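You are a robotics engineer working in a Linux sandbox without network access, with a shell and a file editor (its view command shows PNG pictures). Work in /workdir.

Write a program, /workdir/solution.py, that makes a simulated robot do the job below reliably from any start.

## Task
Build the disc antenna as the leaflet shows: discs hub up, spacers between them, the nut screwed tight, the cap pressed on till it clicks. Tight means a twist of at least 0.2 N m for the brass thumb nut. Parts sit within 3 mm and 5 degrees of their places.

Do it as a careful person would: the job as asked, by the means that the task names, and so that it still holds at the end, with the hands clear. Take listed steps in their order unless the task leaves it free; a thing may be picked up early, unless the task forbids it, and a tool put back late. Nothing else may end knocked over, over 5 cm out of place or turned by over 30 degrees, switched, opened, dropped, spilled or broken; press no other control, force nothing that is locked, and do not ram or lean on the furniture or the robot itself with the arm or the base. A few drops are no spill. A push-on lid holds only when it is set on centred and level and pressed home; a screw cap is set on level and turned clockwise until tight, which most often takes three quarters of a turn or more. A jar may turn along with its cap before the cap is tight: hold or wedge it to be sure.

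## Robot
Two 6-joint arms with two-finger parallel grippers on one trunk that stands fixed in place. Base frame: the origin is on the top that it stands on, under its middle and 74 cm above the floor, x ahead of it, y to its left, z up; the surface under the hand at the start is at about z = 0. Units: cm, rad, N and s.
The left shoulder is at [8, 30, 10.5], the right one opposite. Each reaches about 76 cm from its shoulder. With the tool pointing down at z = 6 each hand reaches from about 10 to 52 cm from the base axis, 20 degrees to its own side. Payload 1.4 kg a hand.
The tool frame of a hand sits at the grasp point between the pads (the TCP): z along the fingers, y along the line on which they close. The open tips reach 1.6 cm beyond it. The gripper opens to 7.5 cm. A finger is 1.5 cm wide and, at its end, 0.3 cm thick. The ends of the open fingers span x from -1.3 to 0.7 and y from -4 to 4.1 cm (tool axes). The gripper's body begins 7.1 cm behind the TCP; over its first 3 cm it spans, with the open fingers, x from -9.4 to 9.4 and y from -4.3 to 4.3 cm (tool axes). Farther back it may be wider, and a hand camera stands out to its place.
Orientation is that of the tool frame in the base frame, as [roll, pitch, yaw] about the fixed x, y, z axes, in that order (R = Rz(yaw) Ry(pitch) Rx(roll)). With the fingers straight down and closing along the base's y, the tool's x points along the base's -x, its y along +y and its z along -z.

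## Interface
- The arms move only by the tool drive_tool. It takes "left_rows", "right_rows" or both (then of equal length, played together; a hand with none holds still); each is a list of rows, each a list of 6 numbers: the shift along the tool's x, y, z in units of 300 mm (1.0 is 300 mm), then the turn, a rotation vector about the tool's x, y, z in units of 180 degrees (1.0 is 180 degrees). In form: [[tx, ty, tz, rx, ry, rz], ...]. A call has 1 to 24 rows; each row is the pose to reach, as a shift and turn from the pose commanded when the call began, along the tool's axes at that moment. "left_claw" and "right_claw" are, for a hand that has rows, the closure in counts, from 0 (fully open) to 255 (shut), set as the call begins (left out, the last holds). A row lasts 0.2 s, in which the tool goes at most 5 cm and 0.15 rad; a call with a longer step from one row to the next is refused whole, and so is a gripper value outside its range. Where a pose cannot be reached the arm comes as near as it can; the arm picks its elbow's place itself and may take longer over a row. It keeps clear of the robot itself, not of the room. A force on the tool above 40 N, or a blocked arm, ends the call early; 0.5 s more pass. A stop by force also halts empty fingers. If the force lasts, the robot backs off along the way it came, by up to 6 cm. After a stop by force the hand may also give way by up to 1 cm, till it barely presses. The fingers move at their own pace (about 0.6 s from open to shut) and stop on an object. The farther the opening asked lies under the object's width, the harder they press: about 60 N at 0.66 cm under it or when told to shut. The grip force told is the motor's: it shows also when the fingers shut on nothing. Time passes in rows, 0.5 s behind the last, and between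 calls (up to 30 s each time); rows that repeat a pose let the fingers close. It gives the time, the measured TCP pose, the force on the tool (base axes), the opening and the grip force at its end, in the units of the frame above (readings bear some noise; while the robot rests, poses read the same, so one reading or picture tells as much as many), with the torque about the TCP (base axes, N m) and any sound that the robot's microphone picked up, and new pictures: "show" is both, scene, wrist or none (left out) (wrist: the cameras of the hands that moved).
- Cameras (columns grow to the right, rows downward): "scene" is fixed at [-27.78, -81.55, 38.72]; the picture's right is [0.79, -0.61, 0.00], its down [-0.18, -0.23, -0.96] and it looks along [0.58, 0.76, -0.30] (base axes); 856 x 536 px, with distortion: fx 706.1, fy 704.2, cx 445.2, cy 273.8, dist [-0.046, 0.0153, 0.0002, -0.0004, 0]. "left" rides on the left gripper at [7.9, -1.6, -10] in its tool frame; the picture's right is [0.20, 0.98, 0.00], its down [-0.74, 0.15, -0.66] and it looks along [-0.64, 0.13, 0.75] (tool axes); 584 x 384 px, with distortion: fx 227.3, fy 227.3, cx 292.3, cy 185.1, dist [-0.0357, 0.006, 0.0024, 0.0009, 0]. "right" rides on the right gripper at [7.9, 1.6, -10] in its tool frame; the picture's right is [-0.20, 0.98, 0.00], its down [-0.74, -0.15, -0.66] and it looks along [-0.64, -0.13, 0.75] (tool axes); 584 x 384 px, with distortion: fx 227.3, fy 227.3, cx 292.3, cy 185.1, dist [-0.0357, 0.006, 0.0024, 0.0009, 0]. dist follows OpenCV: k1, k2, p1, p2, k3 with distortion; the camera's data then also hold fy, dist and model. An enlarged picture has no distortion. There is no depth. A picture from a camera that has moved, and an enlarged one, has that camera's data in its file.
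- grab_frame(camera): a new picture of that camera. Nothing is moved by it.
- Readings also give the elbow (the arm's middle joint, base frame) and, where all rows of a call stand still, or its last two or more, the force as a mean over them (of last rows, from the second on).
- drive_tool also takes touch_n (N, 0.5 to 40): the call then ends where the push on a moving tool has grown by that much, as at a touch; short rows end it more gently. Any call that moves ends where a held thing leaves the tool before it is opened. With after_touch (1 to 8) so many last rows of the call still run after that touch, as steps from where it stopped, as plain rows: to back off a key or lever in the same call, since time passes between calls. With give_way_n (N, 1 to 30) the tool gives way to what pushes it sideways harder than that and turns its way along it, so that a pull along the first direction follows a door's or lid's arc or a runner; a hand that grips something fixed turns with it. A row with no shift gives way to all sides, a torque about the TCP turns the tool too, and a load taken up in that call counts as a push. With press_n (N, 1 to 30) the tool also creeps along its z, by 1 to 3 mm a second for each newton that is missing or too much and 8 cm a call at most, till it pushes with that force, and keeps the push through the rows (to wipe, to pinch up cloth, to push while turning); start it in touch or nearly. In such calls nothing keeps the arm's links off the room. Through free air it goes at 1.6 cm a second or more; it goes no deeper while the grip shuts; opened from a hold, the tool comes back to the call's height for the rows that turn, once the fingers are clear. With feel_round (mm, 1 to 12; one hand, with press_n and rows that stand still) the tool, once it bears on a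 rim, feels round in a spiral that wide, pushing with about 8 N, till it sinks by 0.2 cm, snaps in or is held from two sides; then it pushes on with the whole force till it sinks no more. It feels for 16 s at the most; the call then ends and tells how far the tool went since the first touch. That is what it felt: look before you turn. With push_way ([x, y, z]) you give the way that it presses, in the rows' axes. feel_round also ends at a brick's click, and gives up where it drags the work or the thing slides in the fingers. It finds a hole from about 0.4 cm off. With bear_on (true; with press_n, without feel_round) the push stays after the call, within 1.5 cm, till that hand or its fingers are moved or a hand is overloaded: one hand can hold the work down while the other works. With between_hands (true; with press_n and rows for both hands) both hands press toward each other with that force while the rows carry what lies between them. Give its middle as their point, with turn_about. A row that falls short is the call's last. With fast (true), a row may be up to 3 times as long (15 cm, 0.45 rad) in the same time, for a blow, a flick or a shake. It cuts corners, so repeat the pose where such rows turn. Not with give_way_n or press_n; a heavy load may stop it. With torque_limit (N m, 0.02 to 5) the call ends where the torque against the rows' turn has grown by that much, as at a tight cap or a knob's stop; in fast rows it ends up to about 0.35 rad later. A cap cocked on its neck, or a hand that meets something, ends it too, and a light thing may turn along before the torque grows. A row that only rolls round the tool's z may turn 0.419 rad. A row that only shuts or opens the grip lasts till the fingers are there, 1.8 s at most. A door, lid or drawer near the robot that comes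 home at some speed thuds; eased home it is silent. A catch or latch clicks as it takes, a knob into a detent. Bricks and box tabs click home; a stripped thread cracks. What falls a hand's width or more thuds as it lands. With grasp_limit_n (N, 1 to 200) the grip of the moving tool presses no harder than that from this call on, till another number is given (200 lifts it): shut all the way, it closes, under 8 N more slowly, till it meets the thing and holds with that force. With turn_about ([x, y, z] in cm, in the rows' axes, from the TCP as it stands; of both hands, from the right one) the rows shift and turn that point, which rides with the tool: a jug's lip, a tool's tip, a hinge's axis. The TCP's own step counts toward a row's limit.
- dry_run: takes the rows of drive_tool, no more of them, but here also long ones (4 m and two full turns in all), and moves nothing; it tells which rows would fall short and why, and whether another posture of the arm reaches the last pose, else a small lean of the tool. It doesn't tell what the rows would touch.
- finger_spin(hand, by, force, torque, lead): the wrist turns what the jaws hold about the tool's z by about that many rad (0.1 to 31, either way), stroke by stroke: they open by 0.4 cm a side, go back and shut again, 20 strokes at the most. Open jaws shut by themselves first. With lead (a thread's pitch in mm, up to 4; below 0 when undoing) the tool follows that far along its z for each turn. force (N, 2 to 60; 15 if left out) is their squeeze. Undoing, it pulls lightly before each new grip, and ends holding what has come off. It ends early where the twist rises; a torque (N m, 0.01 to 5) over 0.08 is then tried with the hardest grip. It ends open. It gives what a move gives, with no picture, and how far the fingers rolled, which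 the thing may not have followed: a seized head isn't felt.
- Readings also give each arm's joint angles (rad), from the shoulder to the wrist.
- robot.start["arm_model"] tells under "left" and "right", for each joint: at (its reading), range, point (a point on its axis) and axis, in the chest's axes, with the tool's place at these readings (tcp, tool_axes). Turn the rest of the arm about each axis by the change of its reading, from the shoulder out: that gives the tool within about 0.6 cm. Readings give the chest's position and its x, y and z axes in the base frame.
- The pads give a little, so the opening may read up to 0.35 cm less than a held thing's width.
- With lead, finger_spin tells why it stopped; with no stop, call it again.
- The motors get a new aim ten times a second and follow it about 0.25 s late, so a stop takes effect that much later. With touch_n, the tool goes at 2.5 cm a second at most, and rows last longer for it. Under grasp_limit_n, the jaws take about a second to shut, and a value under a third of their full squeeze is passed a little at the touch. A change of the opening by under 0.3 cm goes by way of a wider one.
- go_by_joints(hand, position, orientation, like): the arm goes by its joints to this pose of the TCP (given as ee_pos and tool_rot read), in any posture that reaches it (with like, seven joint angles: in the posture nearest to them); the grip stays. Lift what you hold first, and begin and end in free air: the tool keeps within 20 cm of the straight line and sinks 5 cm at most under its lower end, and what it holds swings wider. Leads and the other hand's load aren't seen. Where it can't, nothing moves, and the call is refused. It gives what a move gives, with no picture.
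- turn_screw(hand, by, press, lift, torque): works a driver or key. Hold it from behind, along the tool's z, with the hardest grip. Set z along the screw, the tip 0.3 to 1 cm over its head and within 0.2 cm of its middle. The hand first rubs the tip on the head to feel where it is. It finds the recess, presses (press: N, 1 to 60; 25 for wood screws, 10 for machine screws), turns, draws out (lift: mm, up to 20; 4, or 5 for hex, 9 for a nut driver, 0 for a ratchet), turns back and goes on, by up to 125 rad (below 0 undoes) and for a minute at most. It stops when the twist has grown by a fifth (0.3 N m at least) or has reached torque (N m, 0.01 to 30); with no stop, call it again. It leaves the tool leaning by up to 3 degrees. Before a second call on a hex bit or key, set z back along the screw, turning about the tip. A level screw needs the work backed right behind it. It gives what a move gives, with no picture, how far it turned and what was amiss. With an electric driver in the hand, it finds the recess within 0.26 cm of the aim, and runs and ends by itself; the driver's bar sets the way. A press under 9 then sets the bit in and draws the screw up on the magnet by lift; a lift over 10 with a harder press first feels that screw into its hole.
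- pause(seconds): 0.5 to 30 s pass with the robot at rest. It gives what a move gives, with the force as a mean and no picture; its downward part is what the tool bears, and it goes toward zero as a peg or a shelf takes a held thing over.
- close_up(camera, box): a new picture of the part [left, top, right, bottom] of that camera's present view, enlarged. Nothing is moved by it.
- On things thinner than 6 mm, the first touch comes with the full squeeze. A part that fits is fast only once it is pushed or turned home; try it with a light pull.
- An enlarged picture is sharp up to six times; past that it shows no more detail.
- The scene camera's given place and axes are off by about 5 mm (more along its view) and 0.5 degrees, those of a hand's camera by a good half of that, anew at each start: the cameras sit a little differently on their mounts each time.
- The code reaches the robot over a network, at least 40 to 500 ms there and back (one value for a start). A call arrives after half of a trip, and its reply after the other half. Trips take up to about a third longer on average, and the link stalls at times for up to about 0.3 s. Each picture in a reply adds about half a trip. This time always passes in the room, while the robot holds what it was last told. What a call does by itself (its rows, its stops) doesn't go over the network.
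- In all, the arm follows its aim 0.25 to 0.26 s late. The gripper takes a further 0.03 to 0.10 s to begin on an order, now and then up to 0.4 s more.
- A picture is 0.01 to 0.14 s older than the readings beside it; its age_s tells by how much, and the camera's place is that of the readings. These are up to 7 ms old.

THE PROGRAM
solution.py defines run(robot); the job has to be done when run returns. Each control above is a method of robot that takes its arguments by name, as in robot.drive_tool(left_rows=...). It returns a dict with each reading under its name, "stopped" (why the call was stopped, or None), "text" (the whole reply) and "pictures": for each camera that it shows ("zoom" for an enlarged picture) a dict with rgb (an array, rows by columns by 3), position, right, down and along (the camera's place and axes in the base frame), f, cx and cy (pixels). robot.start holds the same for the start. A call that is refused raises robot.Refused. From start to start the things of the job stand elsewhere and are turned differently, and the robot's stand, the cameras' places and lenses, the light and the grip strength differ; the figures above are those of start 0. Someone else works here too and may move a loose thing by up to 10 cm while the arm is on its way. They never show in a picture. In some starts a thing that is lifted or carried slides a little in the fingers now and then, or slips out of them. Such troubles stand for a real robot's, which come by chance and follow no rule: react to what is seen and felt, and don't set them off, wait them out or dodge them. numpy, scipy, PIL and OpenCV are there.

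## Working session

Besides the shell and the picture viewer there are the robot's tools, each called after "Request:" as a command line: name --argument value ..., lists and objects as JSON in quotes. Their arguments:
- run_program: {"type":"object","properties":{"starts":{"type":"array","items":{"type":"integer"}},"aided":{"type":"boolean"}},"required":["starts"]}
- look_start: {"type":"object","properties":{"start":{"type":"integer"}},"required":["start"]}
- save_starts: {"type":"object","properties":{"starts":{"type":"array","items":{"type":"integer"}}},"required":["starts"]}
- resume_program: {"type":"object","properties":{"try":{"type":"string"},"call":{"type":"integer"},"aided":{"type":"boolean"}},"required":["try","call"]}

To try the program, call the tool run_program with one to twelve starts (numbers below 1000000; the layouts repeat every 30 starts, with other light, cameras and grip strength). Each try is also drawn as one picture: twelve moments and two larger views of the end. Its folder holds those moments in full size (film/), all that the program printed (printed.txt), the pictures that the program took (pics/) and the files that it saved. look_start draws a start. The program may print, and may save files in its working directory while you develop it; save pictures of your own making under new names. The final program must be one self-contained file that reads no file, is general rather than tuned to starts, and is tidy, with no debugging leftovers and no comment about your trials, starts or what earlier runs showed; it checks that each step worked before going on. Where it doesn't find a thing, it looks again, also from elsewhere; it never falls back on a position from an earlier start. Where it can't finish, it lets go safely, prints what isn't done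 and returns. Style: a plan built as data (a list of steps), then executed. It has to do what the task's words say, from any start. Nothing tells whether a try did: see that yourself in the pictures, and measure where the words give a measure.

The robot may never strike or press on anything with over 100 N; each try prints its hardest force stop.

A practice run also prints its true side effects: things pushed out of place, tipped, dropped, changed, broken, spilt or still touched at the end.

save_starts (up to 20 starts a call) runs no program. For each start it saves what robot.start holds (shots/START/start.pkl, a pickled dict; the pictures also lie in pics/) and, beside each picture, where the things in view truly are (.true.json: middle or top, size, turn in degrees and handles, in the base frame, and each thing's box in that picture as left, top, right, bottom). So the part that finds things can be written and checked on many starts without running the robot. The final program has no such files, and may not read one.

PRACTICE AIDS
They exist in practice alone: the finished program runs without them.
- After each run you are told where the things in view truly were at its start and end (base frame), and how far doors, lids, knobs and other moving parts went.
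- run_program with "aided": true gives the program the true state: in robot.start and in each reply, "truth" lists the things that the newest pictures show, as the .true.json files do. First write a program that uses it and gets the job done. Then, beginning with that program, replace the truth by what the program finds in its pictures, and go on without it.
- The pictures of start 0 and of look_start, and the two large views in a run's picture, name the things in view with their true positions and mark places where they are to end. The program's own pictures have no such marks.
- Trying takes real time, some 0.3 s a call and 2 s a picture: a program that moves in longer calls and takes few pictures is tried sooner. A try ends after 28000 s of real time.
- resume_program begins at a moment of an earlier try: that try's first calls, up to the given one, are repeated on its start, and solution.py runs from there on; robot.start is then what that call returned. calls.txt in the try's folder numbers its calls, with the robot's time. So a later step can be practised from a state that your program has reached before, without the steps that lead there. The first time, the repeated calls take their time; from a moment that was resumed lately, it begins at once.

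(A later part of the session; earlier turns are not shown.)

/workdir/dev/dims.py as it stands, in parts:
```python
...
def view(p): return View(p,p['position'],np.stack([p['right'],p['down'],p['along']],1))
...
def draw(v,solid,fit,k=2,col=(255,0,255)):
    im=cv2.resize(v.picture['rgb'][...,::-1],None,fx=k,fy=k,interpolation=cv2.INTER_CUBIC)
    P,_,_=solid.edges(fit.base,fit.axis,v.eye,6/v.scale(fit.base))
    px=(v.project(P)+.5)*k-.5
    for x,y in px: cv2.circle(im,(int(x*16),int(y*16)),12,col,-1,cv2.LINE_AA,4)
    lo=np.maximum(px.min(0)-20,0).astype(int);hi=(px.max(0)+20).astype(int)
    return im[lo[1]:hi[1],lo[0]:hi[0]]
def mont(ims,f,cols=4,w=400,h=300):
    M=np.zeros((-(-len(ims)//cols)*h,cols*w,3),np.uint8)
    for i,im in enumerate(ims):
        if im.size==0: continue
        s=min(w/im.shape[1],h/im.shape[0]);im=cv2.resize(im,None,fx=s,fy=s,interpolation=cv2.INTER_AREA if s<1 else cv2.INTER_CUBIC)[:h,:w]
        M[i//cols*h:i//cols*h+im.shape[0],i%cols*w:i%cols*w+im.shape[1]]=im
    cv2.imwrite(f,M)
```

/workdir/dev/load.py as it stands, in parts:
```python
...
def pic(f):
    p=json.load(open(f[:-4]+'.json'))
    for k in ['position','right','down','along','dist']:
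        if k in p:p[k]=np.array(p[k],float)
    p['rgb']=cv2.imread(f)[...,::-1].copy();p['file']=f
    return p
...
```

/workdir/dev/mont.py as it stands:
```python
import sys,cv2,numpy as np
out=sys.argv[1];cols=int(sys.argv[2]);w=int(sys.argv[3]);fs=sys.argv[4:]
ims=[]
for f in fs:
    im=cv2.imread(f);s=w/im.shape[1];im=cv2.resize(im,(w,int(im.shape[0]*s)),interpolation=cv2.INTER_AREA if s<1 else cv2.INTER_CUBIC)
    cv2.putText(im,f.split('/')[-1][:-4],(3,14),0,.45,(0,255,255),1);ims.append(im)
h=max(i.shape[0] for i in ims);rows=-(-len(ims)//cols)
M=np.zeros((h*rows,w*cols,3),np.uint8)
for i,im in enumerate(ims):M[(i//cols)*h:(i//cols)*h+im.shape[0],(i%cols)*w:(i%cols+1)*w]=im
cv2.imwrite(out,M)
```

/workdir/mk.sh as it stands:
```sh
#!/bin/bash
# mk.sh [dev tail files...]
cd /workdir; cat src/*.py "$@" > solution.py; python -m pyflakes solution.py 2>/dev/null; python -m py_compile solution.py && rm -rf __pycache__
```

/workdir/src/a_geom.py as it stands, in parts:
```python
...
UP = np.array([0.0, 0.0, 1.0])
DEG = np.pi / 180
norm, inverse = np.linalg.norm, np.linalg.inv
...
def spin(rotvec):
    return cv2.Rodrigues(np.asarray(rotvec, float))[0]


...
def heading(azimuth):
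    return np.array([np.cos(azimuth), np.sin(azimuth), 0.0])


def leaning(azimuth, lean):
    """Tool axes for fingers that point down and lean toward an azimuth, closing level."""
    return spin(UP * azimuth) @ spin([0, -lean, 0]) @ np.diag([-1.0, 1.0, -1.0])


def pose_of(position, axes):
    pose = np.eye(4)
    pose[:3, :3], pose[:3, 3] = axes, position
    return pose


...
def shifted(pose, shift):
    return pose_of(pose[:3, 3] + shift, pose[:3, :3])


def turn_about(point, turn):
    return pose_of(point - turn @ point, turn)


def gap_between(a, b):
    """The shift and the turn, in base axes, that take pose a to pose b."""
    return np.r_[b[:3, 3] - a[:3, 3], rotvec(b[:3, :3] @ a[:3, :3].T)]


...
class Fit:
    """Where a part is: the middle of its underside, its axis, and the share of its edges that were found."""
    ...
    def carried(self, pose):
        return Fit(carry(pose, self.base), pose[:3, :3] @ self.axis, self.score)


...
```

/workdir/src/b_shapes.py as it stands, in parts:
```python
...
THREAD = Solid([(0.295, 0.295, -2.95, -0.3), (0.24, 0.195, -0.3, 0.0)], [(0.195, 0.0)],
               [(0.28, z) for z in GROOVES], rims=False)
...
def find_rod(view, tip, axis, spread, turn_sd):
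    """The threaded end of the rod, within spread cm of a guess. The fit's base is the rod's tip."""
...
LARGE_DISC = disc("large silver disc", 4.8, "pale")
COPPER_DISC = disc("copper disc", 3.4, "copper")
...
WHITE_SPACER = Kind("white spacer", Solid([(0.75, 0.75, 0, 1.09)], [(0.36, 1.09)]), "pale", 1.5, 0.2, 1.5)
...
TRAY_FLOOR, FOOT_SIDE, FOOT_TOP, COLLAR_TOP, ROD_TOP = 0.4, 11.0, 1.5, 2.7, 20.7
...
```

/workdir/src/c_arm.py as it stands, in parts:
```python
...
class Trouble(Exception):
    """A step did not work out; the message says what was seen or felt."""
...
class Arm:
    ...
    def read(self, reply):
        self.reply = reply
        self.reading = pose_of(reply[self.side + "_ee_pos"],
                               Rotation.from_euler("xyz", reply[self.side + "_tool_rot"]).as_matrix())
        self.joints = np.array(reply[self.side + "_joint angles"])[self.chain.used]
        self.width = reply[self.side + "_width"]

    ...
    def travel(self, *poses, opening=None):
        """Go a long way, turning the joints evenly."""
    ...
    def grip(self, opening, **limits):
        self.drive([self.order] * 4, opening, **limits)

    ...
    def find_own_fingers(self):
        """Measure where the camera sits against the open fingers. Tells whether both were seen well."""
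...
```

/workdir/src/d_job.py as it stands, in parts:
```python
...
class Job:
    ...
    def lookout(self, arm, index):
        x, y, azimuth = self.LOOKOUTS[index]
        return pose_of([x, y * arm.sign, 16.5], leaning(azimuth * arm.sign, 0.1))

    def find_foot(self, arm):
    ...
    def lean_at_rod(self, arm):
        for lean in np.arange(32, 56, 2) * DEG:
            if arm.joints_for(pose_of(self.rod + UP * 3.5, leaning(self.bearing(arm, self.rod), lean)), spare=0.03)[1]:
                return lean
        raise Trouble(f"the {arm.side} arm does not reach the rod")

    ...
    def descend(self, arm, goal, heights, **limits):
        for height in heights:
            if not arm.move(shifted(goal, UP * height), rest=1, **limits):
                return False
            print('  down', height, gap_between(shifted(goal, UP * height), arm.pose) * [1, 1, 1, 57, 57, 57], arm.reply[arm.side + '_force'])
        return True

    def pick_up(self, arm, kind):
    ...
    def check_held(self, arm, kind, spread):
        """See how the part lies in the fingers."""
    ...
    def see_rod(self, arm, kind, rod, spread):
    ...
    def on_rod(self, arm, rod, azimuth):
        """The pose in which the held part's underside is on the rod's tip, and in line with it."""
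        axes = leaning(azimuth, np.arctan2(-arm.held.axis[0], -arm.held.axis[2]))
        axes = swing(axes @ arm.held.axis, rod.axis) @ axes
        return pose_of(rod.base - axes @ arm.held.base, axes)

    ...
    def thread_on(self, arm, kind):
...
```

```bash
cd /workdir && cat src/d_job.py dev/hook.py dev/e8.py; ls runs/014_start9 runs/014_start9/pics
```

```text
# ---------------------------------------------------------------- the job

def hand_balls(arm, width):
    """Balls (x, y, z, radius) that cover a hand, in tool axes."""
    finger = [(0.0, 0.15, 1.1, 0.5), (-0.6, 0.3, -0.4, 1.1), (-0.5, 0.7, -2.5, 1.4), (-3.0, 0.7, -2.7, 1.4),
              (-0.5, 1.2, -5.3, 1.8), (-4.2, 1.2, -5.5, 1.8), (-7.8, 1.2, -6.0, 1.8)]
    balls = [(x, side * (y + width / 2), z, r) for x, y, z, r in finger for side in (1, -1)]
    balls += [(x, y, -8.6, 2.2) for x in (-0.8, -4.3, -7.8) for y in (-3, 0, 3)]
    balls += [(-4.3, 0, z, 3.3) for z in (-12, -15, -18)]
    balls += [(x, -0.2 * arm.sign * x, z, r) for x, z, r in ((8.7, -10.9, 1.7), (6, -11.5, 1), (3, -12, 1.2))]
    return np.array(balls)


def room_beside(balls, posts):
    """The least gap between balls and upright posts (x, y, radius, top)."""
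    balls, posts = balls[:, None], np.array(posts)
    return (np.hypot(np.maximum(norm(balls[..., :2] - posts[:, :2], axis=2) - posts[:, 2], 0),
                     np.maximum(balls[..., 2] - posts[:, 3], 0)) - balls[..., 3]).min()


class Job:
    LOOKOUTS = [(22, 30, 0.0), (34, 30, 0.0), (25, 30, -0.9), (24, 38, 0.6), (33, 24, -0.5), (33, 39, 0.4),
                (22, 30, -1.4)]

    def __init__(self, robot):
        self.robot = robot
        self.arms = {side: Arm(robot, side) for side in ("left", "right")}
        self.rod = None
        self.stack = []

    # -------- what is where

    def seat(self):
        """The height of the top of what is on the rod."""
        return COLLAR_TOP + sum(kind.seated for kind in self.stack)

    def antenna(self):
        """The antenna as far as it is built, as posts."""
        posts, level = [(7.0, FOOT_TOP), (0.4, ROD_TOP)], COLLAR_TOP
        for kind in self.stack:
            posts.append((kind.solid.radius, level + (0.2 if kind.solid.radius > 2 else kind.seated)))
            level += kind.seated
        return [(*self.rod[:2], radius, top) for radius, top in posts]

    def room(self, arm, pose, width, posts=()):
        """How much room the arm has at a pose; negative where it can't be there."""
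        joints, reached = arm.joints_for(pose, spare=0.04)
        if not reached:
            return -9.0
        balls = hand_balls(arm, width)
        points = arm.chain.place(joints)[1]
        forearm = [(*(points[2] + (points[3] - points[2]) * t), 4.0) for t in np.linspace(0, 1, 7)]
        balls = np.vstack([np.c_[carry(pose, balls[:, :3]), balls[:, 3]], (*points[4], 5.0), forearm])
        robot = [(0, 0, 4.5, 80), (*arm.root[:2], 9.0, 16), (arm.root[0], -arm.root[1], 9.0, 36)]
        return min(room_beside(balls[:-7], robot) + 1, room_beside(balls, [robot[0], *posts]))

    def lookout(self, arm, index):
        x, y, azimuth = self.LOOKOUTS[index]
        return pose_of([x, y * arm.sign, 16.5], leaning(azimuth * arm.sign, 0.1))

    def find_foot(self, arm):
        for index in (2, 0, 6, 1):
            arm.travel(self.lookout(arm, index), opening=0.2)
            score, middle = Map(arm.look(), FOOT_TOP - 0.3).foot()
            print("foot", index, score, middle)
            if score > 0.7:
                self.rod = middle * [1, 1, 0] + UP * ROD_TOP
                return
        raise Trouble("the antenna's foot is not in sight")

    def inspect(self, arm, kind, base, spread):
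        """Look closely at a part that should stand about here."""
        solid = kind.solid
        view = arm.look_at(np.vstack(solid.bodies(base, UP)), 0.3 + spread)
        fit = find_solid(view, solid, base, UP, spread + 0.3, 5 * DEG)
        overlay('inspect', view, [(solid, fit)])
        print('inspect', kind.name, 'score %.2f' % fit.score, fit.base - base, np.cross(UP, fit.axis) / DEG)
        if fit.score < 0.55:
            return None
        fit = arm.learn(fit, solid, base[2], kind.axis_sd)
        if fit: print('   ->', fit.base, np.cross(UP, fit.axis) / DEG, arm.errors[:11] / DEG, arm.errors[11])
        return fit

    def find_part(self, arm, kind):
        for index in range(len(self.LOOKOUTS)):
            if self.room(arm, self.lookout(arm, index), 0, self.antenna()) < 3:
                continue
            arm.travel(self.lookout(arm, index), opening=0.2)
            sightings = Map(arm.look(), 1.0).sightings()
            for doubt, _, base in [s for s in sightings if s[1] is kind and s[2][1] * arm.sign > 0][:3]:
                print('sighting', index, doubt, base)
                fit = self.inspect(arm, kind, base, 1.5)
                if fit:
                    return fit.base, [(*(place + fit.base - base)[:2], other.solid.radius, place[2] + other.solid.height)
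                                      for d, other, place in sightings if d < 1.2 and norm(place - base) > kind.solid.radius + 0.6]
        raise Trouble(f"no {kind.name} is in sight of the {arm.side} hand")

    # -------- picking up

    def bearing(self, arm, point):
        return np.arctan2(*(point - arm.root)[1::-1])

    def lean_at_rod(self, arm):
        for lean in np.arange(32, 56, 2) * DEG:
            if arm.joints_for(pose_of(self.rod + UP * 3.5, leaning(self.bearing(arm, self.rod), lean)), spare=0.03)[1]:
                return lean
        raise Trouble(f"the {arm.side} arm does not reach the rod")

    def gripping(self, kind, base, azimuth, lean):
        """The pose in which the fingers take an upright part."""
        axes = leaning(azimuth, lean)
        return pose_of(base + UP * kind.grip_level - 0.15 * heading(azimuth) - axes @ PAD_CORNER, axes)

    def descend(self, arm, goal, heights, **limits):
        for height in heights:
            if not arm.move(shifted(goal, UP * height), rest=1, **limits):
                return False
            print('  down', height, gap_between(shifted(goal, UP * height), arm.pose) * [1, 1, 1, 57, 57, 57], arm.reply[arm.side + '_force'])
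        return True

    def pick_up(self, arm, kind):
        base, others = self.find_part(arm, kind)
        lean, opening = self.lean_at_rod(arm), kind.width + 1.2
        radial = self.bearing(arm, base)

        def merit(azimuth):
            pose = self.gripping(kind, base, azimuth, lean)
            room = min(self.room(arm, pose, opening, others or [(0, 0, 0, 0)]) + 1, self.room(arm, pose, opening, self.antenna()),
                       self.room(arm, shifted(pose, UP * 6), opening, self.antenna()))
            return min(room, 2.0) - 0.5 * abs(azimuth - radial)

        azimuth = max(radial + np.arange(-10, 11) * 10 * DEG, key=merit)
        print('azimuth', (azimuth - radial) / DEG, merit(azimuth), 'lean', lean / DEG)
        arm.travel(shifted(self.gripping(kind, base, azimuth, lean), UP * 6), opening=opening)
        for spread, height in ((1.5, kind.solid.height - kind.grip_level + 0.7), (0.4, None)):
            fit = self.inspect(arm, kind, base * [1, 1, 0] + UP * TRAY_FLOOR, spread)
            if not fit:
                raise Trouble(f"the {kind.name} is no longer where it was seen")
            base = fit.base
            goal = self.gripping(kind, base, azimuth, lean)
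            if height:
                self.descend(arm, goal, [height + 1, height])
        self.descend(arm, goal, [0.9, 0.4, 0])
        arm.held = Fit(base, UP).carried(inverse(arm.pose))
        arm.grip(0)
        print('gripped', arm.width, arm.reply[arm.side + '_grasp_force'], gap_between(goal, arm.pose) * [1, 1, 1, 57, 57, 57])
        arm.move(shifted(goal, UP * 1.5), step=0.5, rest=0, make_up=0)
        arm.move(shifted(goal, UP * 5))
        self.check_held(arm, kind, 0.4)

    def check_held(self, arm, kind, spread):
        """See how the part lies in the fingers."""
        guess = arm.held.carried(arm.pose)
        view = arm.look_at(np.vstack(kind.solid.bodies(guess.base, guess.axis)), spread)
        fit = find_solid(view, kind.solid, guess.base, guess.axis, spread, min(5 * DEG, 3 * DEG ** 2 / kind.axis_sd))
        overlay('held', view, [(kind.solid, fit)])
        new = fit.carried(inverse(view.tool))
        print('held score %.2f' % fit.score, new.base, new.base - arm.held.base, np.cross(arm.held.axis, new.axis) / DEG, arm.width)
        if fit.score < 0.5:
            raise Trouble(f"the {kind.name} is not in the fingers")
        arm.held = new

    # -------- threading

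    def see_rod(self, arm, kind, rod, spread):
        view = arm.look_at([rod.base, rod.base - 3 * rod.axis], 0.3)
        if arm.held:
            held = arm.held.carried(view.tool)
            view.block(kind.solid.bodies(held.base, held.axis), 6)
        if self.stack:
            top = self.stack[-1]
            view.block(top.solid.bodies(rod.base - rod.axis * (ROD_TOP - self.seat() + top.seated), rod.axis)[-1:], 0)
        fit = find_rod(view, rod.base, rod.axis, spread, 3 * DEG)
        overlay('rod', view, [(THREAD, fit)])
        print('rod score %.2f' % fit.score, fit.base, fit.base - rod.base, np.cross(UP, fit.axis) / DEG)
        if fit.score < 0.6:
            return None
        fit = arm.learn(fit, THREAD, ROD_TOP)
        if fit: print('   ->', fit.base, np.cross(UP, fit.axis) / DEG, arm.errors[:11] / DEG, arm.errors[11])
        return fit

    def on_rod(self, arm, rod, azimuth):
        """The pose in which the held part's underside is on the rod's tip, and in line with it."""
        axes = leaning(azimuth, np.arctan2(-arm.held.axis[0], -arm.held.axis[2]))
        axes = swing(axes @ arm.held.axis, rod.axis) @ axes
        return pose_of(rod.base - axes @ arm.held.base, axes)

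    def start_on_rod(self, arm, kind):
        azimuth = self.bearing(arm, self.rod)
        rod = Fit(self.rod, UP)
        before = shifted(self.on_rod(arm, rod, azimuth), UP * 3 - heading(azimuth) * 5)
        here = arm.pose[:3, 3]
        out = min(norm((here - arm.root)[:2]), 38)
        bearing = self.bearing(arm, here)
        arm.travel(pose_of(arm.root + heading(bearing) * max(out, 25) + UP * 24.5, leaning(bearing, 35 * DEG)), before)
        self.check_held(arm, kind, 0.4)
        rod = self.see_rod(arm, kind, rod, 2.5)
        if not rod:
            raise Trouble("the rod is not in sight")
        self.rod = rod.base * [1, 1, 0] + UP * ROD_TOP
        first = 1.2 + 0.25 * kind.solid.radius
        self.descend(arm, self.on_rod(arm, rod, azimuth), [min(first + 0.6, 2.6), first])
        rod = self.see_rod(arm, kind, rod, 0.5) or rod
        self.descend(arm, self.on_rod(arm, rod, azimuth), [0.9, 0.55, 0.25])
        self.check_held(arm, kind, 0.3)
        rod = self.see_rod(arm, kind, rod, 0.3) or rod
        print('offset', gap_between(self.on_rod(arm, rod, azimuth), arm.pose) * [1, 1, 1, 57, 57, 57])
        return rod, azimuth

    def thread_on(self, arm, kind):
        rod, azimuth = self.start_on_rod(arm, kind)
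        goal = self.on_rod(arm, rod, azimuth)
        self.descend(arm, goal, [-0.1, -0.5, -1.0], make_up=0.3, touch_n=20)
        lowest = max(self.seat() - ROD_TOP + 0.15, -6.5)
        self.descend(arm, goal, np.linspace(-1.0, lowest, int(-lowest / 1.2) + 2)[1:], make_up=0.3, touch_n=20)
        self.check_held(arm, kind, 0.3)
        self.see_rod(arm, kind, rod, 0.3)
        arm.grip(kind.width + 1.0)
        arm.held = None
        self.stack.append(kind)
        away = shifted(arm.pose, UP * 1.0 - heading(azimuth) * 1.0)
        arm.move(away, shifted(away, UP * 2 - heading(azimuth) * 6))
        arm.look()
        arm.travel(shifted(goal, UP * 2 - heading(azimuth) * 8), self.lookout(arm, 0), opening=0.2)


# ======== development only ========
import pickle, time
np.set_printoptions(precision=2, suppress=True, linewidth=220)
LOG = []
class Spy:
    def __init__(s, robot): s.robot = robot; s.start = robot.start; s.Refused = robot.Refused; s.n = 0
    def __getattr__(s, name):
        f = getattr(s.robot, name)
        def call(**kw):
            r = f(**kw); s.n += 1
            for p in (r.get('pictures') or {}).values(): p['call'] = s.n
            LOG.append(dict(n=s.n, name=name, kw=kw, r={k: v for k, v in r.items() if k != 'pictures'}))
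            extra = [l for l in r['text'].split('\n') if name in ('drive_tool', 'pause') and not l.startswith(('t:', 'left_', 'right_', 'chest', 'left joints', 'right joints'))]
            if r.get('stopped') or extra: print('   #%d' % s.n, r.get('stopped'), extra)
            return r
        return call
def save(): pickle.dump(LOG, open('log.pkl', 'wb'))
def overlay(name, v, items):
    im = cv2.resize(v.picture['rgb'][..., ::-1].copy(), None, fx=2, fy=2, interpolation=cv2.INTER_CUBIC)
    for solid, fit in items:
        P = solid.edges(fit.base, fit.axis, v.eye, 6 / v.scale(fit.base))[0]
        px = v.project(P); ok = v.clear(px)
        for (x, y), o in zip((px + .5) * 2 - .5, ok):
            if abs(x) < 1e4 and abs(y) < 1e4: cv2.circle(im, (int(x * 16), int(y * 16)), 14, (255, 0, 255) if o else (0, 255, 255), -1, cv2.LINE_AA, 4)
    cv2.imwrite('o%04d_%s.jpg' % (v.picture.get('call', 0), name), im)
def run(robot):
    try: main(Spy(robot))
    finally: save()
def main(robot):
    J = Job(robot); L, R = J.arms['left'], J.arms['right']
    for a in (L, R): print(a.find_own_fingers(), a.mount_shift)
    J.find_foot(L)
    for a, k in [(L, LARGE_DISC), (R, WHITE_SPACER), (L, COPPER_DISC)]:
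        print('=====', k.name)
        J.pick_up(a, k); J.thread_on(a, k)
runs/014_start9:
calls.txt
film
film.png
log.pkl
o0011_inspect.jpg
o0013_inspect.jpg
o0016_inspect.jpg
o0023_held.jpg
o0025_held.jpg
o0026_rod.jpg
pics
printed.txt
solution.py

runs/014_start9/pics:
000_left.json
000_left.png
000_right.json
000_right.png
000_scene.json
000_scene.png
001_zoom.json
001_zoom.png
002_zoom.json
002_zoom.png
003_zoom.json
003_zoom.png
004_zoom.json
004_zoom.png
006_left.json
006_left.png
009_left.json
009_left.png
011_left.json
011_left.png
012_zoom.json
012_zoom.png
015_zoom.json
015_zoom.png
018_zoom.json
018_zoom.png
027_zoom.json
027_zoom.png
029_zoom.json
029_zoom.png
030_zoom.json
030_zoom.png
```

```bash
cd /workdir && cat runs/014_start9/printed.txt; python dev/mont.py /tmp/m.jpg 3 560 runs/014_start9/o*.jpg
```

```text
True [-0.22 -0.05  0.48]
True [-0.36 -0.01  0.08]
foot 2 0.879391074180603 [28.69  4.69  1.2 ]
===== large silver disc
sighting 1 0.37390444 [34.67 34.99  0.4 ]
inspect large silver disc score 0.88 [ 0.17  0.15 -0.38] [-1.11  0.66  0.  ]
   -> [35.13 35.73  0.4 ] [-0.04  0.01  0.  ] [ 0.   -0.12 -0.2  -0.13  0.98 -0.23 -0.07 -0.06  0.    0.03 -0.09] 0.04784044337588401
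azimuth 0.0 2.0 lean 32.0
inspect large silver disc score 0.88 [ 0.29 -0.    0.21] [-0.57 -0.35  0.  ]
   -> [35.15 35.85  0.45] [-0.04  0.01  0.  ] [ 0.   -0.23 -0.07 -0.07  1.05 -1.29 -0.12  0.15  0.05  0.01 -0.15] 0.010171033355889432
  down 2.59 [-0.22  0.18  0.01  0.69  0.05  0.12] [0.0, 0.0, 3.0]
  down 1.5899999999999999 [ 0.08  0.02  0.03  0.2  -0.01  0.39] [-0.4, 0.1, 3.0]
inspect large silver disc score 0.75 [ 0.03 -0.09  0.03] [-0.13  0.17  0.  ]
   -> [35.19 35.78  0.42] [-0.05  0.09  0.  ] [ 0.   -0.25 -0.05 -0.12  1.05 -1.37 -0.13  0.16  0.03  0.01 -0.16] -0.009968390891695107
  down 0.9 [ 0.04 -0.02  0.    0.08 -0.16  0.15] [-0.1, 1.4, 2.5]
  down 0.4 [ 0.03 -0.09  0.03 -0.04 -0.08  0.08] [-1.0, -0.6, 2.6]
  down 0 [-0.12  0.02 -0.02 -0.05  0.21  0.29] [-2.1, -1.3, 7.3]
gripped 1.46 54.0 [ 0.03  0.04  0.   -0.08 -0.08  0.23]
held score 0.84 [0.82 0.01 2.23] [0.31 0.06 0.3 ] [ 0.09  0.17 -0.06] 1.46
held score 0.86 [0.82 0.01 2.23] [0. 0. 0.] [ 0.    0.04 -0.  ] 1.46
rod score 0.00 [28.69  4.69 20.7 ] [0. 0. 0.] [0. 0. 0.]
Traceback (most recent call last):
  File "solution.py", line 999, in run
    try: main(Spy(robot))
         ~~~~^^^^^^^^^^^^
  File "solution.py", line 1007, in main
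    J.pick_up(a, k); J.thread_on(a, k)
                     ~~~~~~~~~~~^^^^^^
  File "solution.py", line 957, in thread_on
    rod, azimuth = self.start_on_rod(arm, kind)
                   ~~~~~~~~~~~~~~~~~^^^^^^^^^^^
  File "solution.py", line 945, in start_on_rod
    raise Trouble("the rod is not in sight")
<run_path>.Trouble: the rod is not in sight
```

View /tmp/m.jpg

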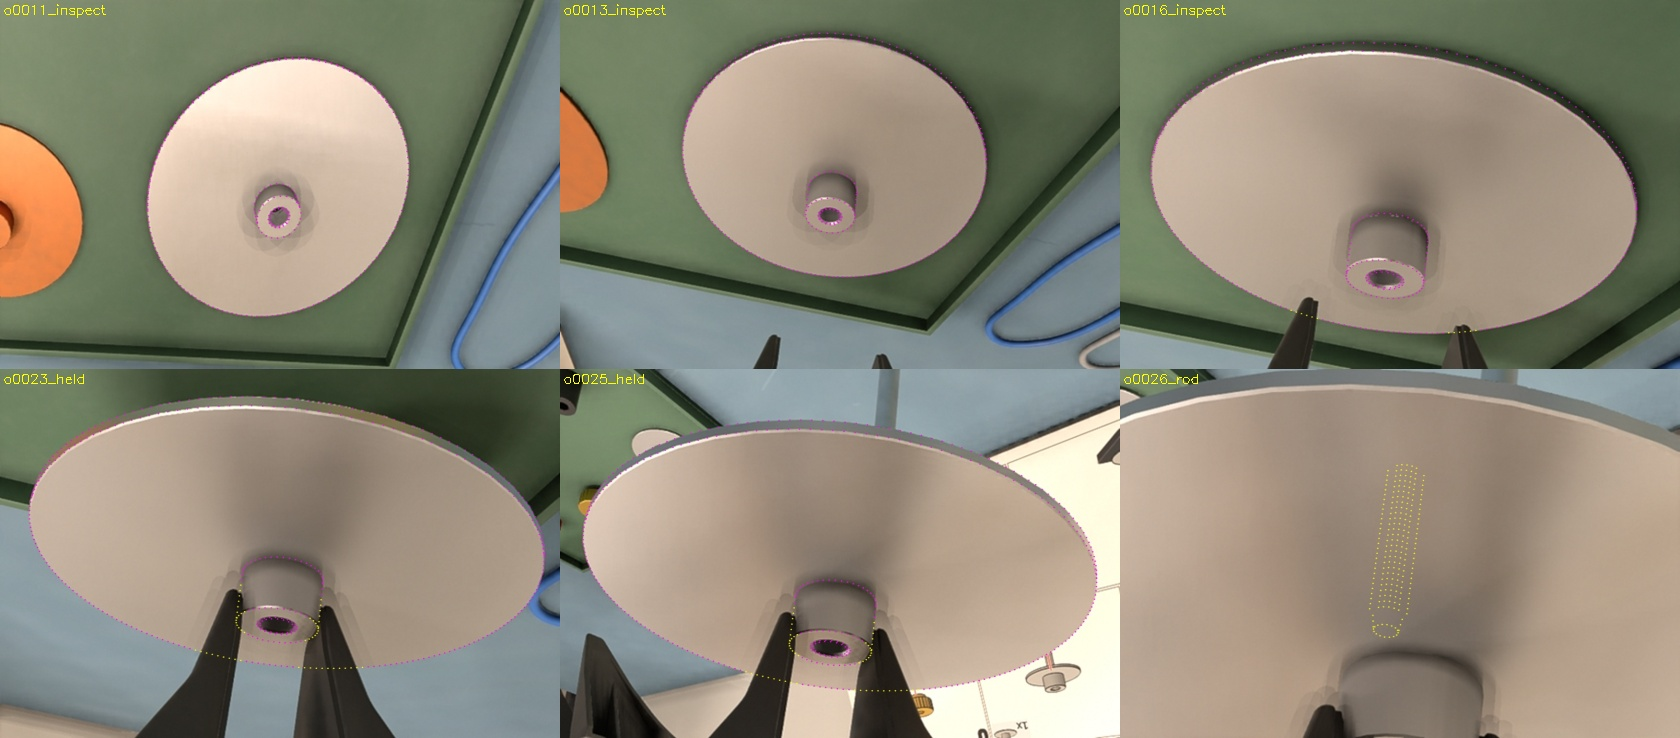

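```bash
cd /workdir && python - <<'E'
import re
s=open('src/d_job.py').read()
a=s.index("    def start_on_rod"); b=s.index("    def thread_on")
s=s[:a]+'''    def aside(self, arm, pose, distance):
        """A pose swung about the arm's base, toward the arm's own side."""
        return turn_about(arm.root, spin(UP * arm.sign * distance / norm((self.rod - arm.root)[:2]))) @ pose

    def rise(self, arm):
        """A pose over the hand's own tray from which it can swing in over the rod."""
        here = arm.pose[:3, 3]
        bearing = self.bearing(arm, here)
        out = np.clip(norm((here - arm.root)[:2]), 25, 38)
        return pose_of(arm.root + heading(bearing) * out + UP * 24.5, leaning(bearing, 35 * DEG))

    def meet_rod(self, arm):
        azimuth = self.bearing(arm, self.rod)
        pose = pose_of(self.rod + UP * 3.2 - heading(azimuth) * 3, leaning(azimuth, self.lean_at_rod(arm)))
        arm.travel(self.aside(arm, pose, 4), opening=0.2)
        rod = self.see_rod(arm, None, Fit(self.rod, UP), 3.0)
        if not rod:
            raise Trouble("the rod is not in sight")
        self.rod = rod.base * [1, 1, 0] + UP * ROD_TOP

    def start_on_rod(self, arm, kind):
        azimuth = self.bearing(arm, self.rod)
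        rod = Fit(self.rod, UP)
        arm.travel(self.rise(arm), self.aside(arm, shifted(self.on_rod(arm, rod, azimuth), UP * 1.6), kind.solid.radius + 1.7))
        self.check_held(arm, kind, 0.4)
        rod = self.see_rod(arm, kind, rod, 1.5)
        if not rod:
            raise Trouble("the rod is not in sight")
        self.rod = rod.base * [1, 1, 0] + UP * ROD_TOP
        self.descend(arm, self.on_rod(arm, rod, azimuth), [1.8, 1.3])
        if kind.solid.radius < 3:
            rod = self.see_rod(arm, kind, rod, 0.5) or rod
        self.descend(arm, self.on_rod(arm, rod, azimuth), [0.9, 0.55, 0.25])
        self.check_held(arm, kind, 0.3)
        if kind.solid.radius < 2:
            rod = self.see_rod(arm, kind, rod, 0.3) or rod
        print('offset', gap_between(self.on_rod(arm, rod, azimuth), arm.pose) * [1, 1, 1, 57, 57, 57])
        return rod, azimuth

'''+s[b:]
s=s.replace("""        arm.held = Fit(base, UP).carried(inverse(arm.pose))
        arm.grip(0)
""","""        arm.held = Fit(base, UP).carried(inverse(arm.pose))
        self.check_held(arm, kind, 0.4)
        arm.grip(0)
        self.check_held(arm, kind, 0.4)
""")
open('src/d_job.py','w').write(s)
E
cat > dev/e8.py <<'E'
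def main(robot):
    J = Job(robot); L, R = J.arms['left'], J.arms['right']
    for a in (L, R): print(a.find_own_fingers(), a.mount_shift)
    J.find_foot(L)
    for a in (L, R):
        J.meet_rod(a); a.travel(J.lookout(a, 0))
    for a, k in [(L, LARGE_DISC), (R, WHITE_SPACER), (L, COPPER_DISC)]:
        print('=====', k.name)
        J.pick_up(a, k); J.thread_on(a, k)
E
./mk.sh dev/hook.py dev/e8.py
```

```text
(no output)
```

Request:
run_program --starts '[9]' --aided true

```text
start 9: the program crashed; ended at 18 s after 11 calls; force stops 0; side effects: none; picture: runs/015_start9/film.png
truly, at the start (base frame, cm): antenna foot middle [28.7, 5.8, 10.4], turned 148.0 degrees; large silver disc middle [35.0, 35.4, 1.0], turned -83.0 degrees; short white spacer middle [24.7, -17.1, 1.0], turned -180.0 degrees; copper disc middle [37.4, 25.0, 1.0], turned -83.0 degrees; short white spacer middle [24.1, -25.8, 1.0], turned -91.0 degrees; gold disc middle [23.3, 35.2, 1.0], turned -83.0 degrees; long black spacer middle [24.0, -32.8, 1.4], turned -91.0 degrees; small silver disc middle [23.8, 23.0, 1.0], turned -83.0 degrees; long black spacer middle [30.8, -18.9, 1.4], turned -91.0 degrees; small silver disc middle [26.2, 29.0, 1.0], turned -173.0 degrees; long black spacer middle [30.7, -25.9, 1.4], turned -91.0 degrees; small silver disc middle [38.0, -19.1, 1.0], turned 148.0 degrees; brass thumb nut middle [38.7, -27.2, 1.1], turned -91.0 degrees; red tip cap middle [38.6, -33.4, 1.2], turned -91.0 degrees; spacer tray middle [31.9, -25.9, 0.6], turned -91.0 degrees; disc tray middle [30.2, 30.0, 0.6], turned -83.0 degrees
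truly, at the end (base frame, cm): antenna foot middle [28.7, 5.8, 10.4], turned 148.0 degrees; large silver disc middle [35.0, 35.4, 1.0], turned -83.0 degrees; short white spacer middle [24.7, -17.1, 1.0], turned -180.0 degrees; copper disc middle [37.4, 25.0, 1.0], turned -83.0 degrees; short white spacer middle [24.1, -25.8, 1.0], turned -91.0 degrees; gold disc middle [23.3, 35.2, 1.0], turned -83.0 degrees; long black spacer middle [24.0, -32.8, 1.4], turned -91.0 degrees; small silver disc middle [23.8, 23.0, 1.0], turned -83.0 degrees; long black spacer middle [30.8, -18.9, 1.4], turned -91.0 degrees; small silver disc middle [26.2, 29.0, 1.0], turned -173.0 degrees; long black spacer middle [30.7, -25.9, 1.4], turned -91.0 degrees; small silver disc middle [38.0, -19.1, 1.0], turned 148.0 degrees; brass thumb nut middle [38.7, -27.2, 1.1], turned -91.0 degrees; red tip cap middle [38.6, -33.4, 1.2], turned -91.0 degrees; disc tray middle [30.2, 30.0, 0.6], turned -83.0 degrees; blue test plug middle [20.9, 45.5, 0.6], turned 90.0 degrees
True [-0.22 -0.05  0.48]
True [-0.36 -0.01  0.08]
foot 2 0.8742741346359253 [28.69  4.69  1.2 ]
rod score 0.82 [29.65  5.05 20.2 ] [ 0.96  0.36 -0.5 ] [ 3.03  6.45 -0.  ]
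   -> [31.17  4.51 20.86] [ 0.66  0.22 -0.  ] [ 0.   -0.14 -0.04 -3.98  1.32 -2.23 -0.09 -0.02 -0.17  0.03 -0.14] -0.5096285680905452
rod score 0.25 [28.75  5.41 20.9 ] [-2.42  0.91  0.2 ] [ 0.26  3.15 -0.  ]
Traceback (most recent call last):
  File "solution.py", line 1018, in run
    try: main(Spy(robot))
         ~~~~^^^^^^^^^^^^
  File "solution.py", line 1025, in main
    J.meet_rod(a); a.travel(J.lookout(a, 0))
    ~~~~~~~~~~^^^
  File "solution.py", line 953, in meet_rod
    raise Trouble("the rod is not in sight")
<run_path>.Trouble: the rod is not in sight
```

```bash
cd /workdir && python dev/mont.py /tmp/m.jpg 2 800 runs/015_start9/o*.jpg
```

```text
(no output)
```

View /tmp/m.jpg

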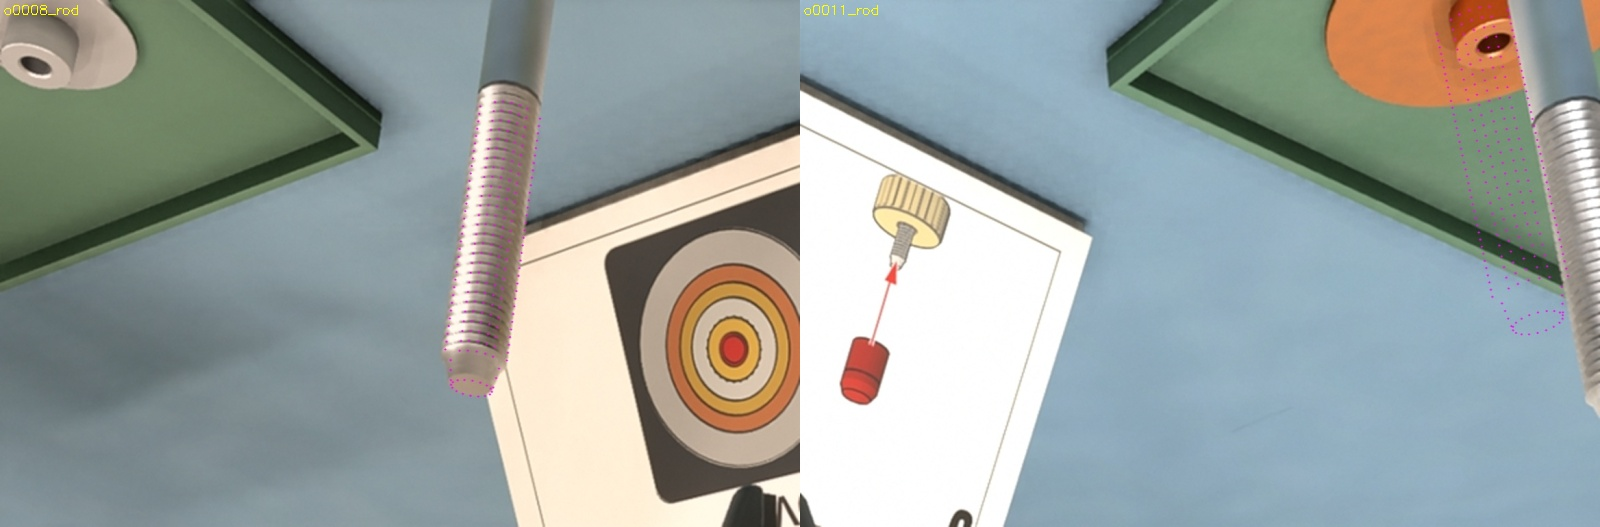

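```bash
cd /workdir && cat dev/dims.py dev/load.py dev/rod.py; ls runs/015_start9/pics; cat runs/015_start9/calls.txt | cut -c1-200
```

```text
import sys;sys.path[:0]=['dev','src']
from load import *
exec(open('src/a_geom.py').read()+open('src/b_shapes.py').read())
np.set_printoptions(precision=3,suppress=True,linewidth=200)
def view(p): return View(p,p['position'],np.stack([p['right'],p['down'],p['along']],1))
def disc(r): return Solid([(r,r,0,.15),(.8,.8,.15,1.2)],[(.36,1.2)])
S={'large silver disc':disc(4.8),'copper disc':disc(3.4),'gold disc':disc(2.7),'small silver disc':disc(2.1),
'short white spacer':Solid([(.75,.75,0,1.1)],[(.36,1.1)]),'long black spacer':Solid([(.75,.75,0,2.)],[(.36,2.)]),
'brass thumb nut':Solid([(.8,.8,0,.4),(1.3,1.3,.4,1.4)],[(.33,1.4)]),'red tip cap':Solid([(.7,.7,0,1.35),(.7,.5,1.35,1.6)])}
def draw(v,solid,fit,k=2,col=(255,0,255)):
    im=cv2.resize(v.picture['rgb'][...,::-1],None,fx=k,fy=k,interpolation=cv2.INTER_CUBIC)
    P,_,_=solid.edges(fit.base,fit.axis,v.eye,6/v.scale(fit.base))
    px=(v.project(P)+.5)*k-.5
    for x,y in px: cv2.circle(im,(int(x*16),int(y*16)),12,col,-1,cv2.LINE_AA,4)
    lo=np.maximum(px.min(0)-20,0).astype(int);hi=(px.max(0)+20).astype(int)
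    return im[lo[1]:hi[1],lo[0]:hi[0]]
def mont(ims,f,cols=4,w=400,h=300):
    M=np.zeros((-(-len(ims)//cols)*h,cols*w,3),np.uint8)
    for i,im in enumerate(ims):
        if im.size==0: continue
        s=min(w/im.shape[1],h/im.shape[0]);im=cv2.resize(im,None,fx=s,fy=s,interpolation=cv2.INTER_AREA if s<1 else cv2.INTER_CUBIC)[:h,:w]
        M[i//cols*h:i//cols*h+im.shape[0],i%cols*w:i%cols*w+im.shape[1]]=im
    cv2.imwrite(f,M)
import json,glob,pickle,cv2,numpy as np
def pic(f):
    p=json.load(open(f[:-4]+'.json'))
    for k in ['position','right','down','along','dist']:
        if k in p:p[k]=np.array(p[k],float)
    p['rgb']=cv2.imread(f)[...,::-1].copy();p['file']=f
    return p
def load(d):
    L=pickle.load(open(d+'/log.pkl','rb'))
    fs=sorted([f for f in glob.glob(d+'/pics/*.png') if '/000_' not in f],key=lambda f:int(f.split('/')[-1].split('_')[0]))
    E=[e for e in L if 'zoom' in e or 'grab' in e]
    assert len(E)==len(fs),(len(E),len(fs))
    for e,f in zip(E,fs):e['file']=f
    last=None
    for e in L:
        if 'cp' in e:last=e['r']
        elif 'file' in e:e['state']=last
    return L,E
from dims import *
import time
if __name__=='__main__':
  ims=[];D=[]
  for s in [9,16,2]:
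    L,E=load(f'runs/009_start{s}');tip=np.r_[L[0]['truth'][0]['centre'][:2],20.7]
    for i,e in enumerate(E):
        if e.get('what')=='rod':
            v=view(pic(e['file']));t=time.time()
            fit=find_rod(v,tip,UP,2.5,5*DEG)
            C=np.linalg.inv(fit.certainty+np.diag([1,1,1,100,100,100]))
            print(s,e['zoom'],fit.base-tip,np.cross(UP,fit.axis)/DEG,round(fit.score,2),round(time.time()-t,1),np.sqrt(np.diag(C))[:5]*[1,1,1,57,57])
            ims.append(draw(v,THREAD,fit));D.append((v,fit))
  mont(ims,'/tmp/a.png',12,150,500);pickle.dump(D,open('/tmp/R.pkl','wb'))
000_left.json
000_left.png
000_right.json
000_right.png
000_scene.json
000_scene.png
001_zoom.json
001_zoom.png
002_zoom.json
002_zoom.png
003_zoom.json
003_zoom.png
004_zoom.json
004_zoom.png
006_left.json
006_left.png
009_zoom.json
009_zoom.png
013_zoom.json
013_zoom.png
1 0.1 s close_up
2 0.5 s close_up
3 0.9 s close_up
4 1.3 s close_up
5 4.3 s drive_tool
6 4.5 s grab_frame
7 7.4 s drive_tool
8 7.6 s close_up
9 13.8 s drive_tool
10 17.3 s drive_tool
11 17.5 s close_up
```

```bash
cd /workdir && cat > /tmp/t.py <<'E'
import sys; sys.path[:0]=['dev']
from dims import *
v=view(pic('runs/015_start9/pics/009_zoom.png'))
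print(v.eye, v.axes[:,2], v.focal, v.centre)
tip=np.array([28.69,4.69,20.7])
ims=[]
for ax in [(0,0),(3,0),(0,3),(-3,0),(0,-3),(3,6),(2,2),(-2,-2)]:
    a=spin(np.r_[ax,0]*DEG)@UP
    for sd in (3,6):
        f=find_rod(v,tip,a,3.0,sd*DEG)
        C=np.linalg.inv(f.certainty+np.diag([1,1,1,100,100,100])) if f.certainty is not None else np.eye(6)
        print(ax,sd,f.base,np.cross(UP,f.axis)/DEG,round(f.score,3),np.sqrt(np.diag(C))[:5]*[1,1,1,57,57])
    ims.append(draw(v,THREAD,f,3))
mont(ims,'/tmp/a.png',8,230,800)
E
python /tmp/t.py
```

```text
[18.92 16.28 28.45] [ 0.783 -0.538 -0.31 ] [1333.7 1333.7] [561.9 561.8]
(0, 0) 3 [29.937  4.713 19.904] [ 3.038  6.445 -0.   ] 0.815 [0.06  0.064 0.059 0.838 0.628]
(0, 0) 6 [29.973  4.675 19.875] [ 3.326  6.732 -0.   ] 0.815 [0.06  0.063 0.058 0.864 0.648]
(3, 0) 3 [29.956  4.692 19.888] [ 3.198  6.587 -0.   ] 0.817 [0.06  0.063 0.058 0.843 0.636]
(3, 0) 6 [29.987  4.661 19.863] [ 3.421  6.84  -0.   ] 0.817 [0.059 0.063 0.058 0.86  0.648]
(0, 3) 3 [29.953  4.696 19.891] [ 3.16   6.574 -0.   ] 0.816 [0.06  0.063 0.058 0.852 0.639]
(0, 3) 6 [29.982  4.666 19.868] [ 3.388  6.795 -0.   ] 0.815 [0.059 0.063 0.058 0.875 0.657]
(-3, 0) 3 [29.72   4.931 19.98 ] [ 1.546  5.015 -0.   ] 0.82 [0.073 0.078 0.072 0.527 0.538]
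(-3, 0) 6 [29.968  4.681 19.879] [ 3.282  6.695 -0.   ] 0.818 [0.06  0.063 0.058 0.838 0.628]
(0, -3) 3 [29.908  4.741 19.927] [ 2.798  6.109 -0.   ] 0.809 [0.059 0.063 0.058 0.657 0.534]
(0, -3) 6 [29.953  4.694 19.89 ] [ 3.145  6.485 -0.   ] 0.812 [0.059 0.062 0.057 0.693 0.557]
(3, 6) 3 [29.993  4.654 19.858] [ 3.476  6.865 -0.   ] 0.813 [0.059 0.063 0.058 0.883 0.663]
(3, 6) 6 [30.001  4.647 19.852] [ 3.529  6.919 -0.   ] 0.812 [0.059 0.063 0.058 0.886 0.666]
(2, 2) 3 [29.961  4.688 19.884] [ 3.217  6.627 -0.   ] 0.814 [0.06  0.063 0.058 0.865 0.647]
(2, 2) 6 [29.986  4.662 19.864] [ 3.421  6.811 -0.   ] 0.813 [0.059 0.063 0.058 0.882 0.66 ]
(-2, -2) 3 [29.908  4.742 19.927] [ 2.837  6.215 -0.   ] 0.807 [0.06  0.064 0.059 0.773 0.582]
(-2, -2) 6 [29.969  4.679 19.878] [ 3.29   6.671 -0.   ] 0.816 [0.059 0.063 0.058 0.791 0.591]
```

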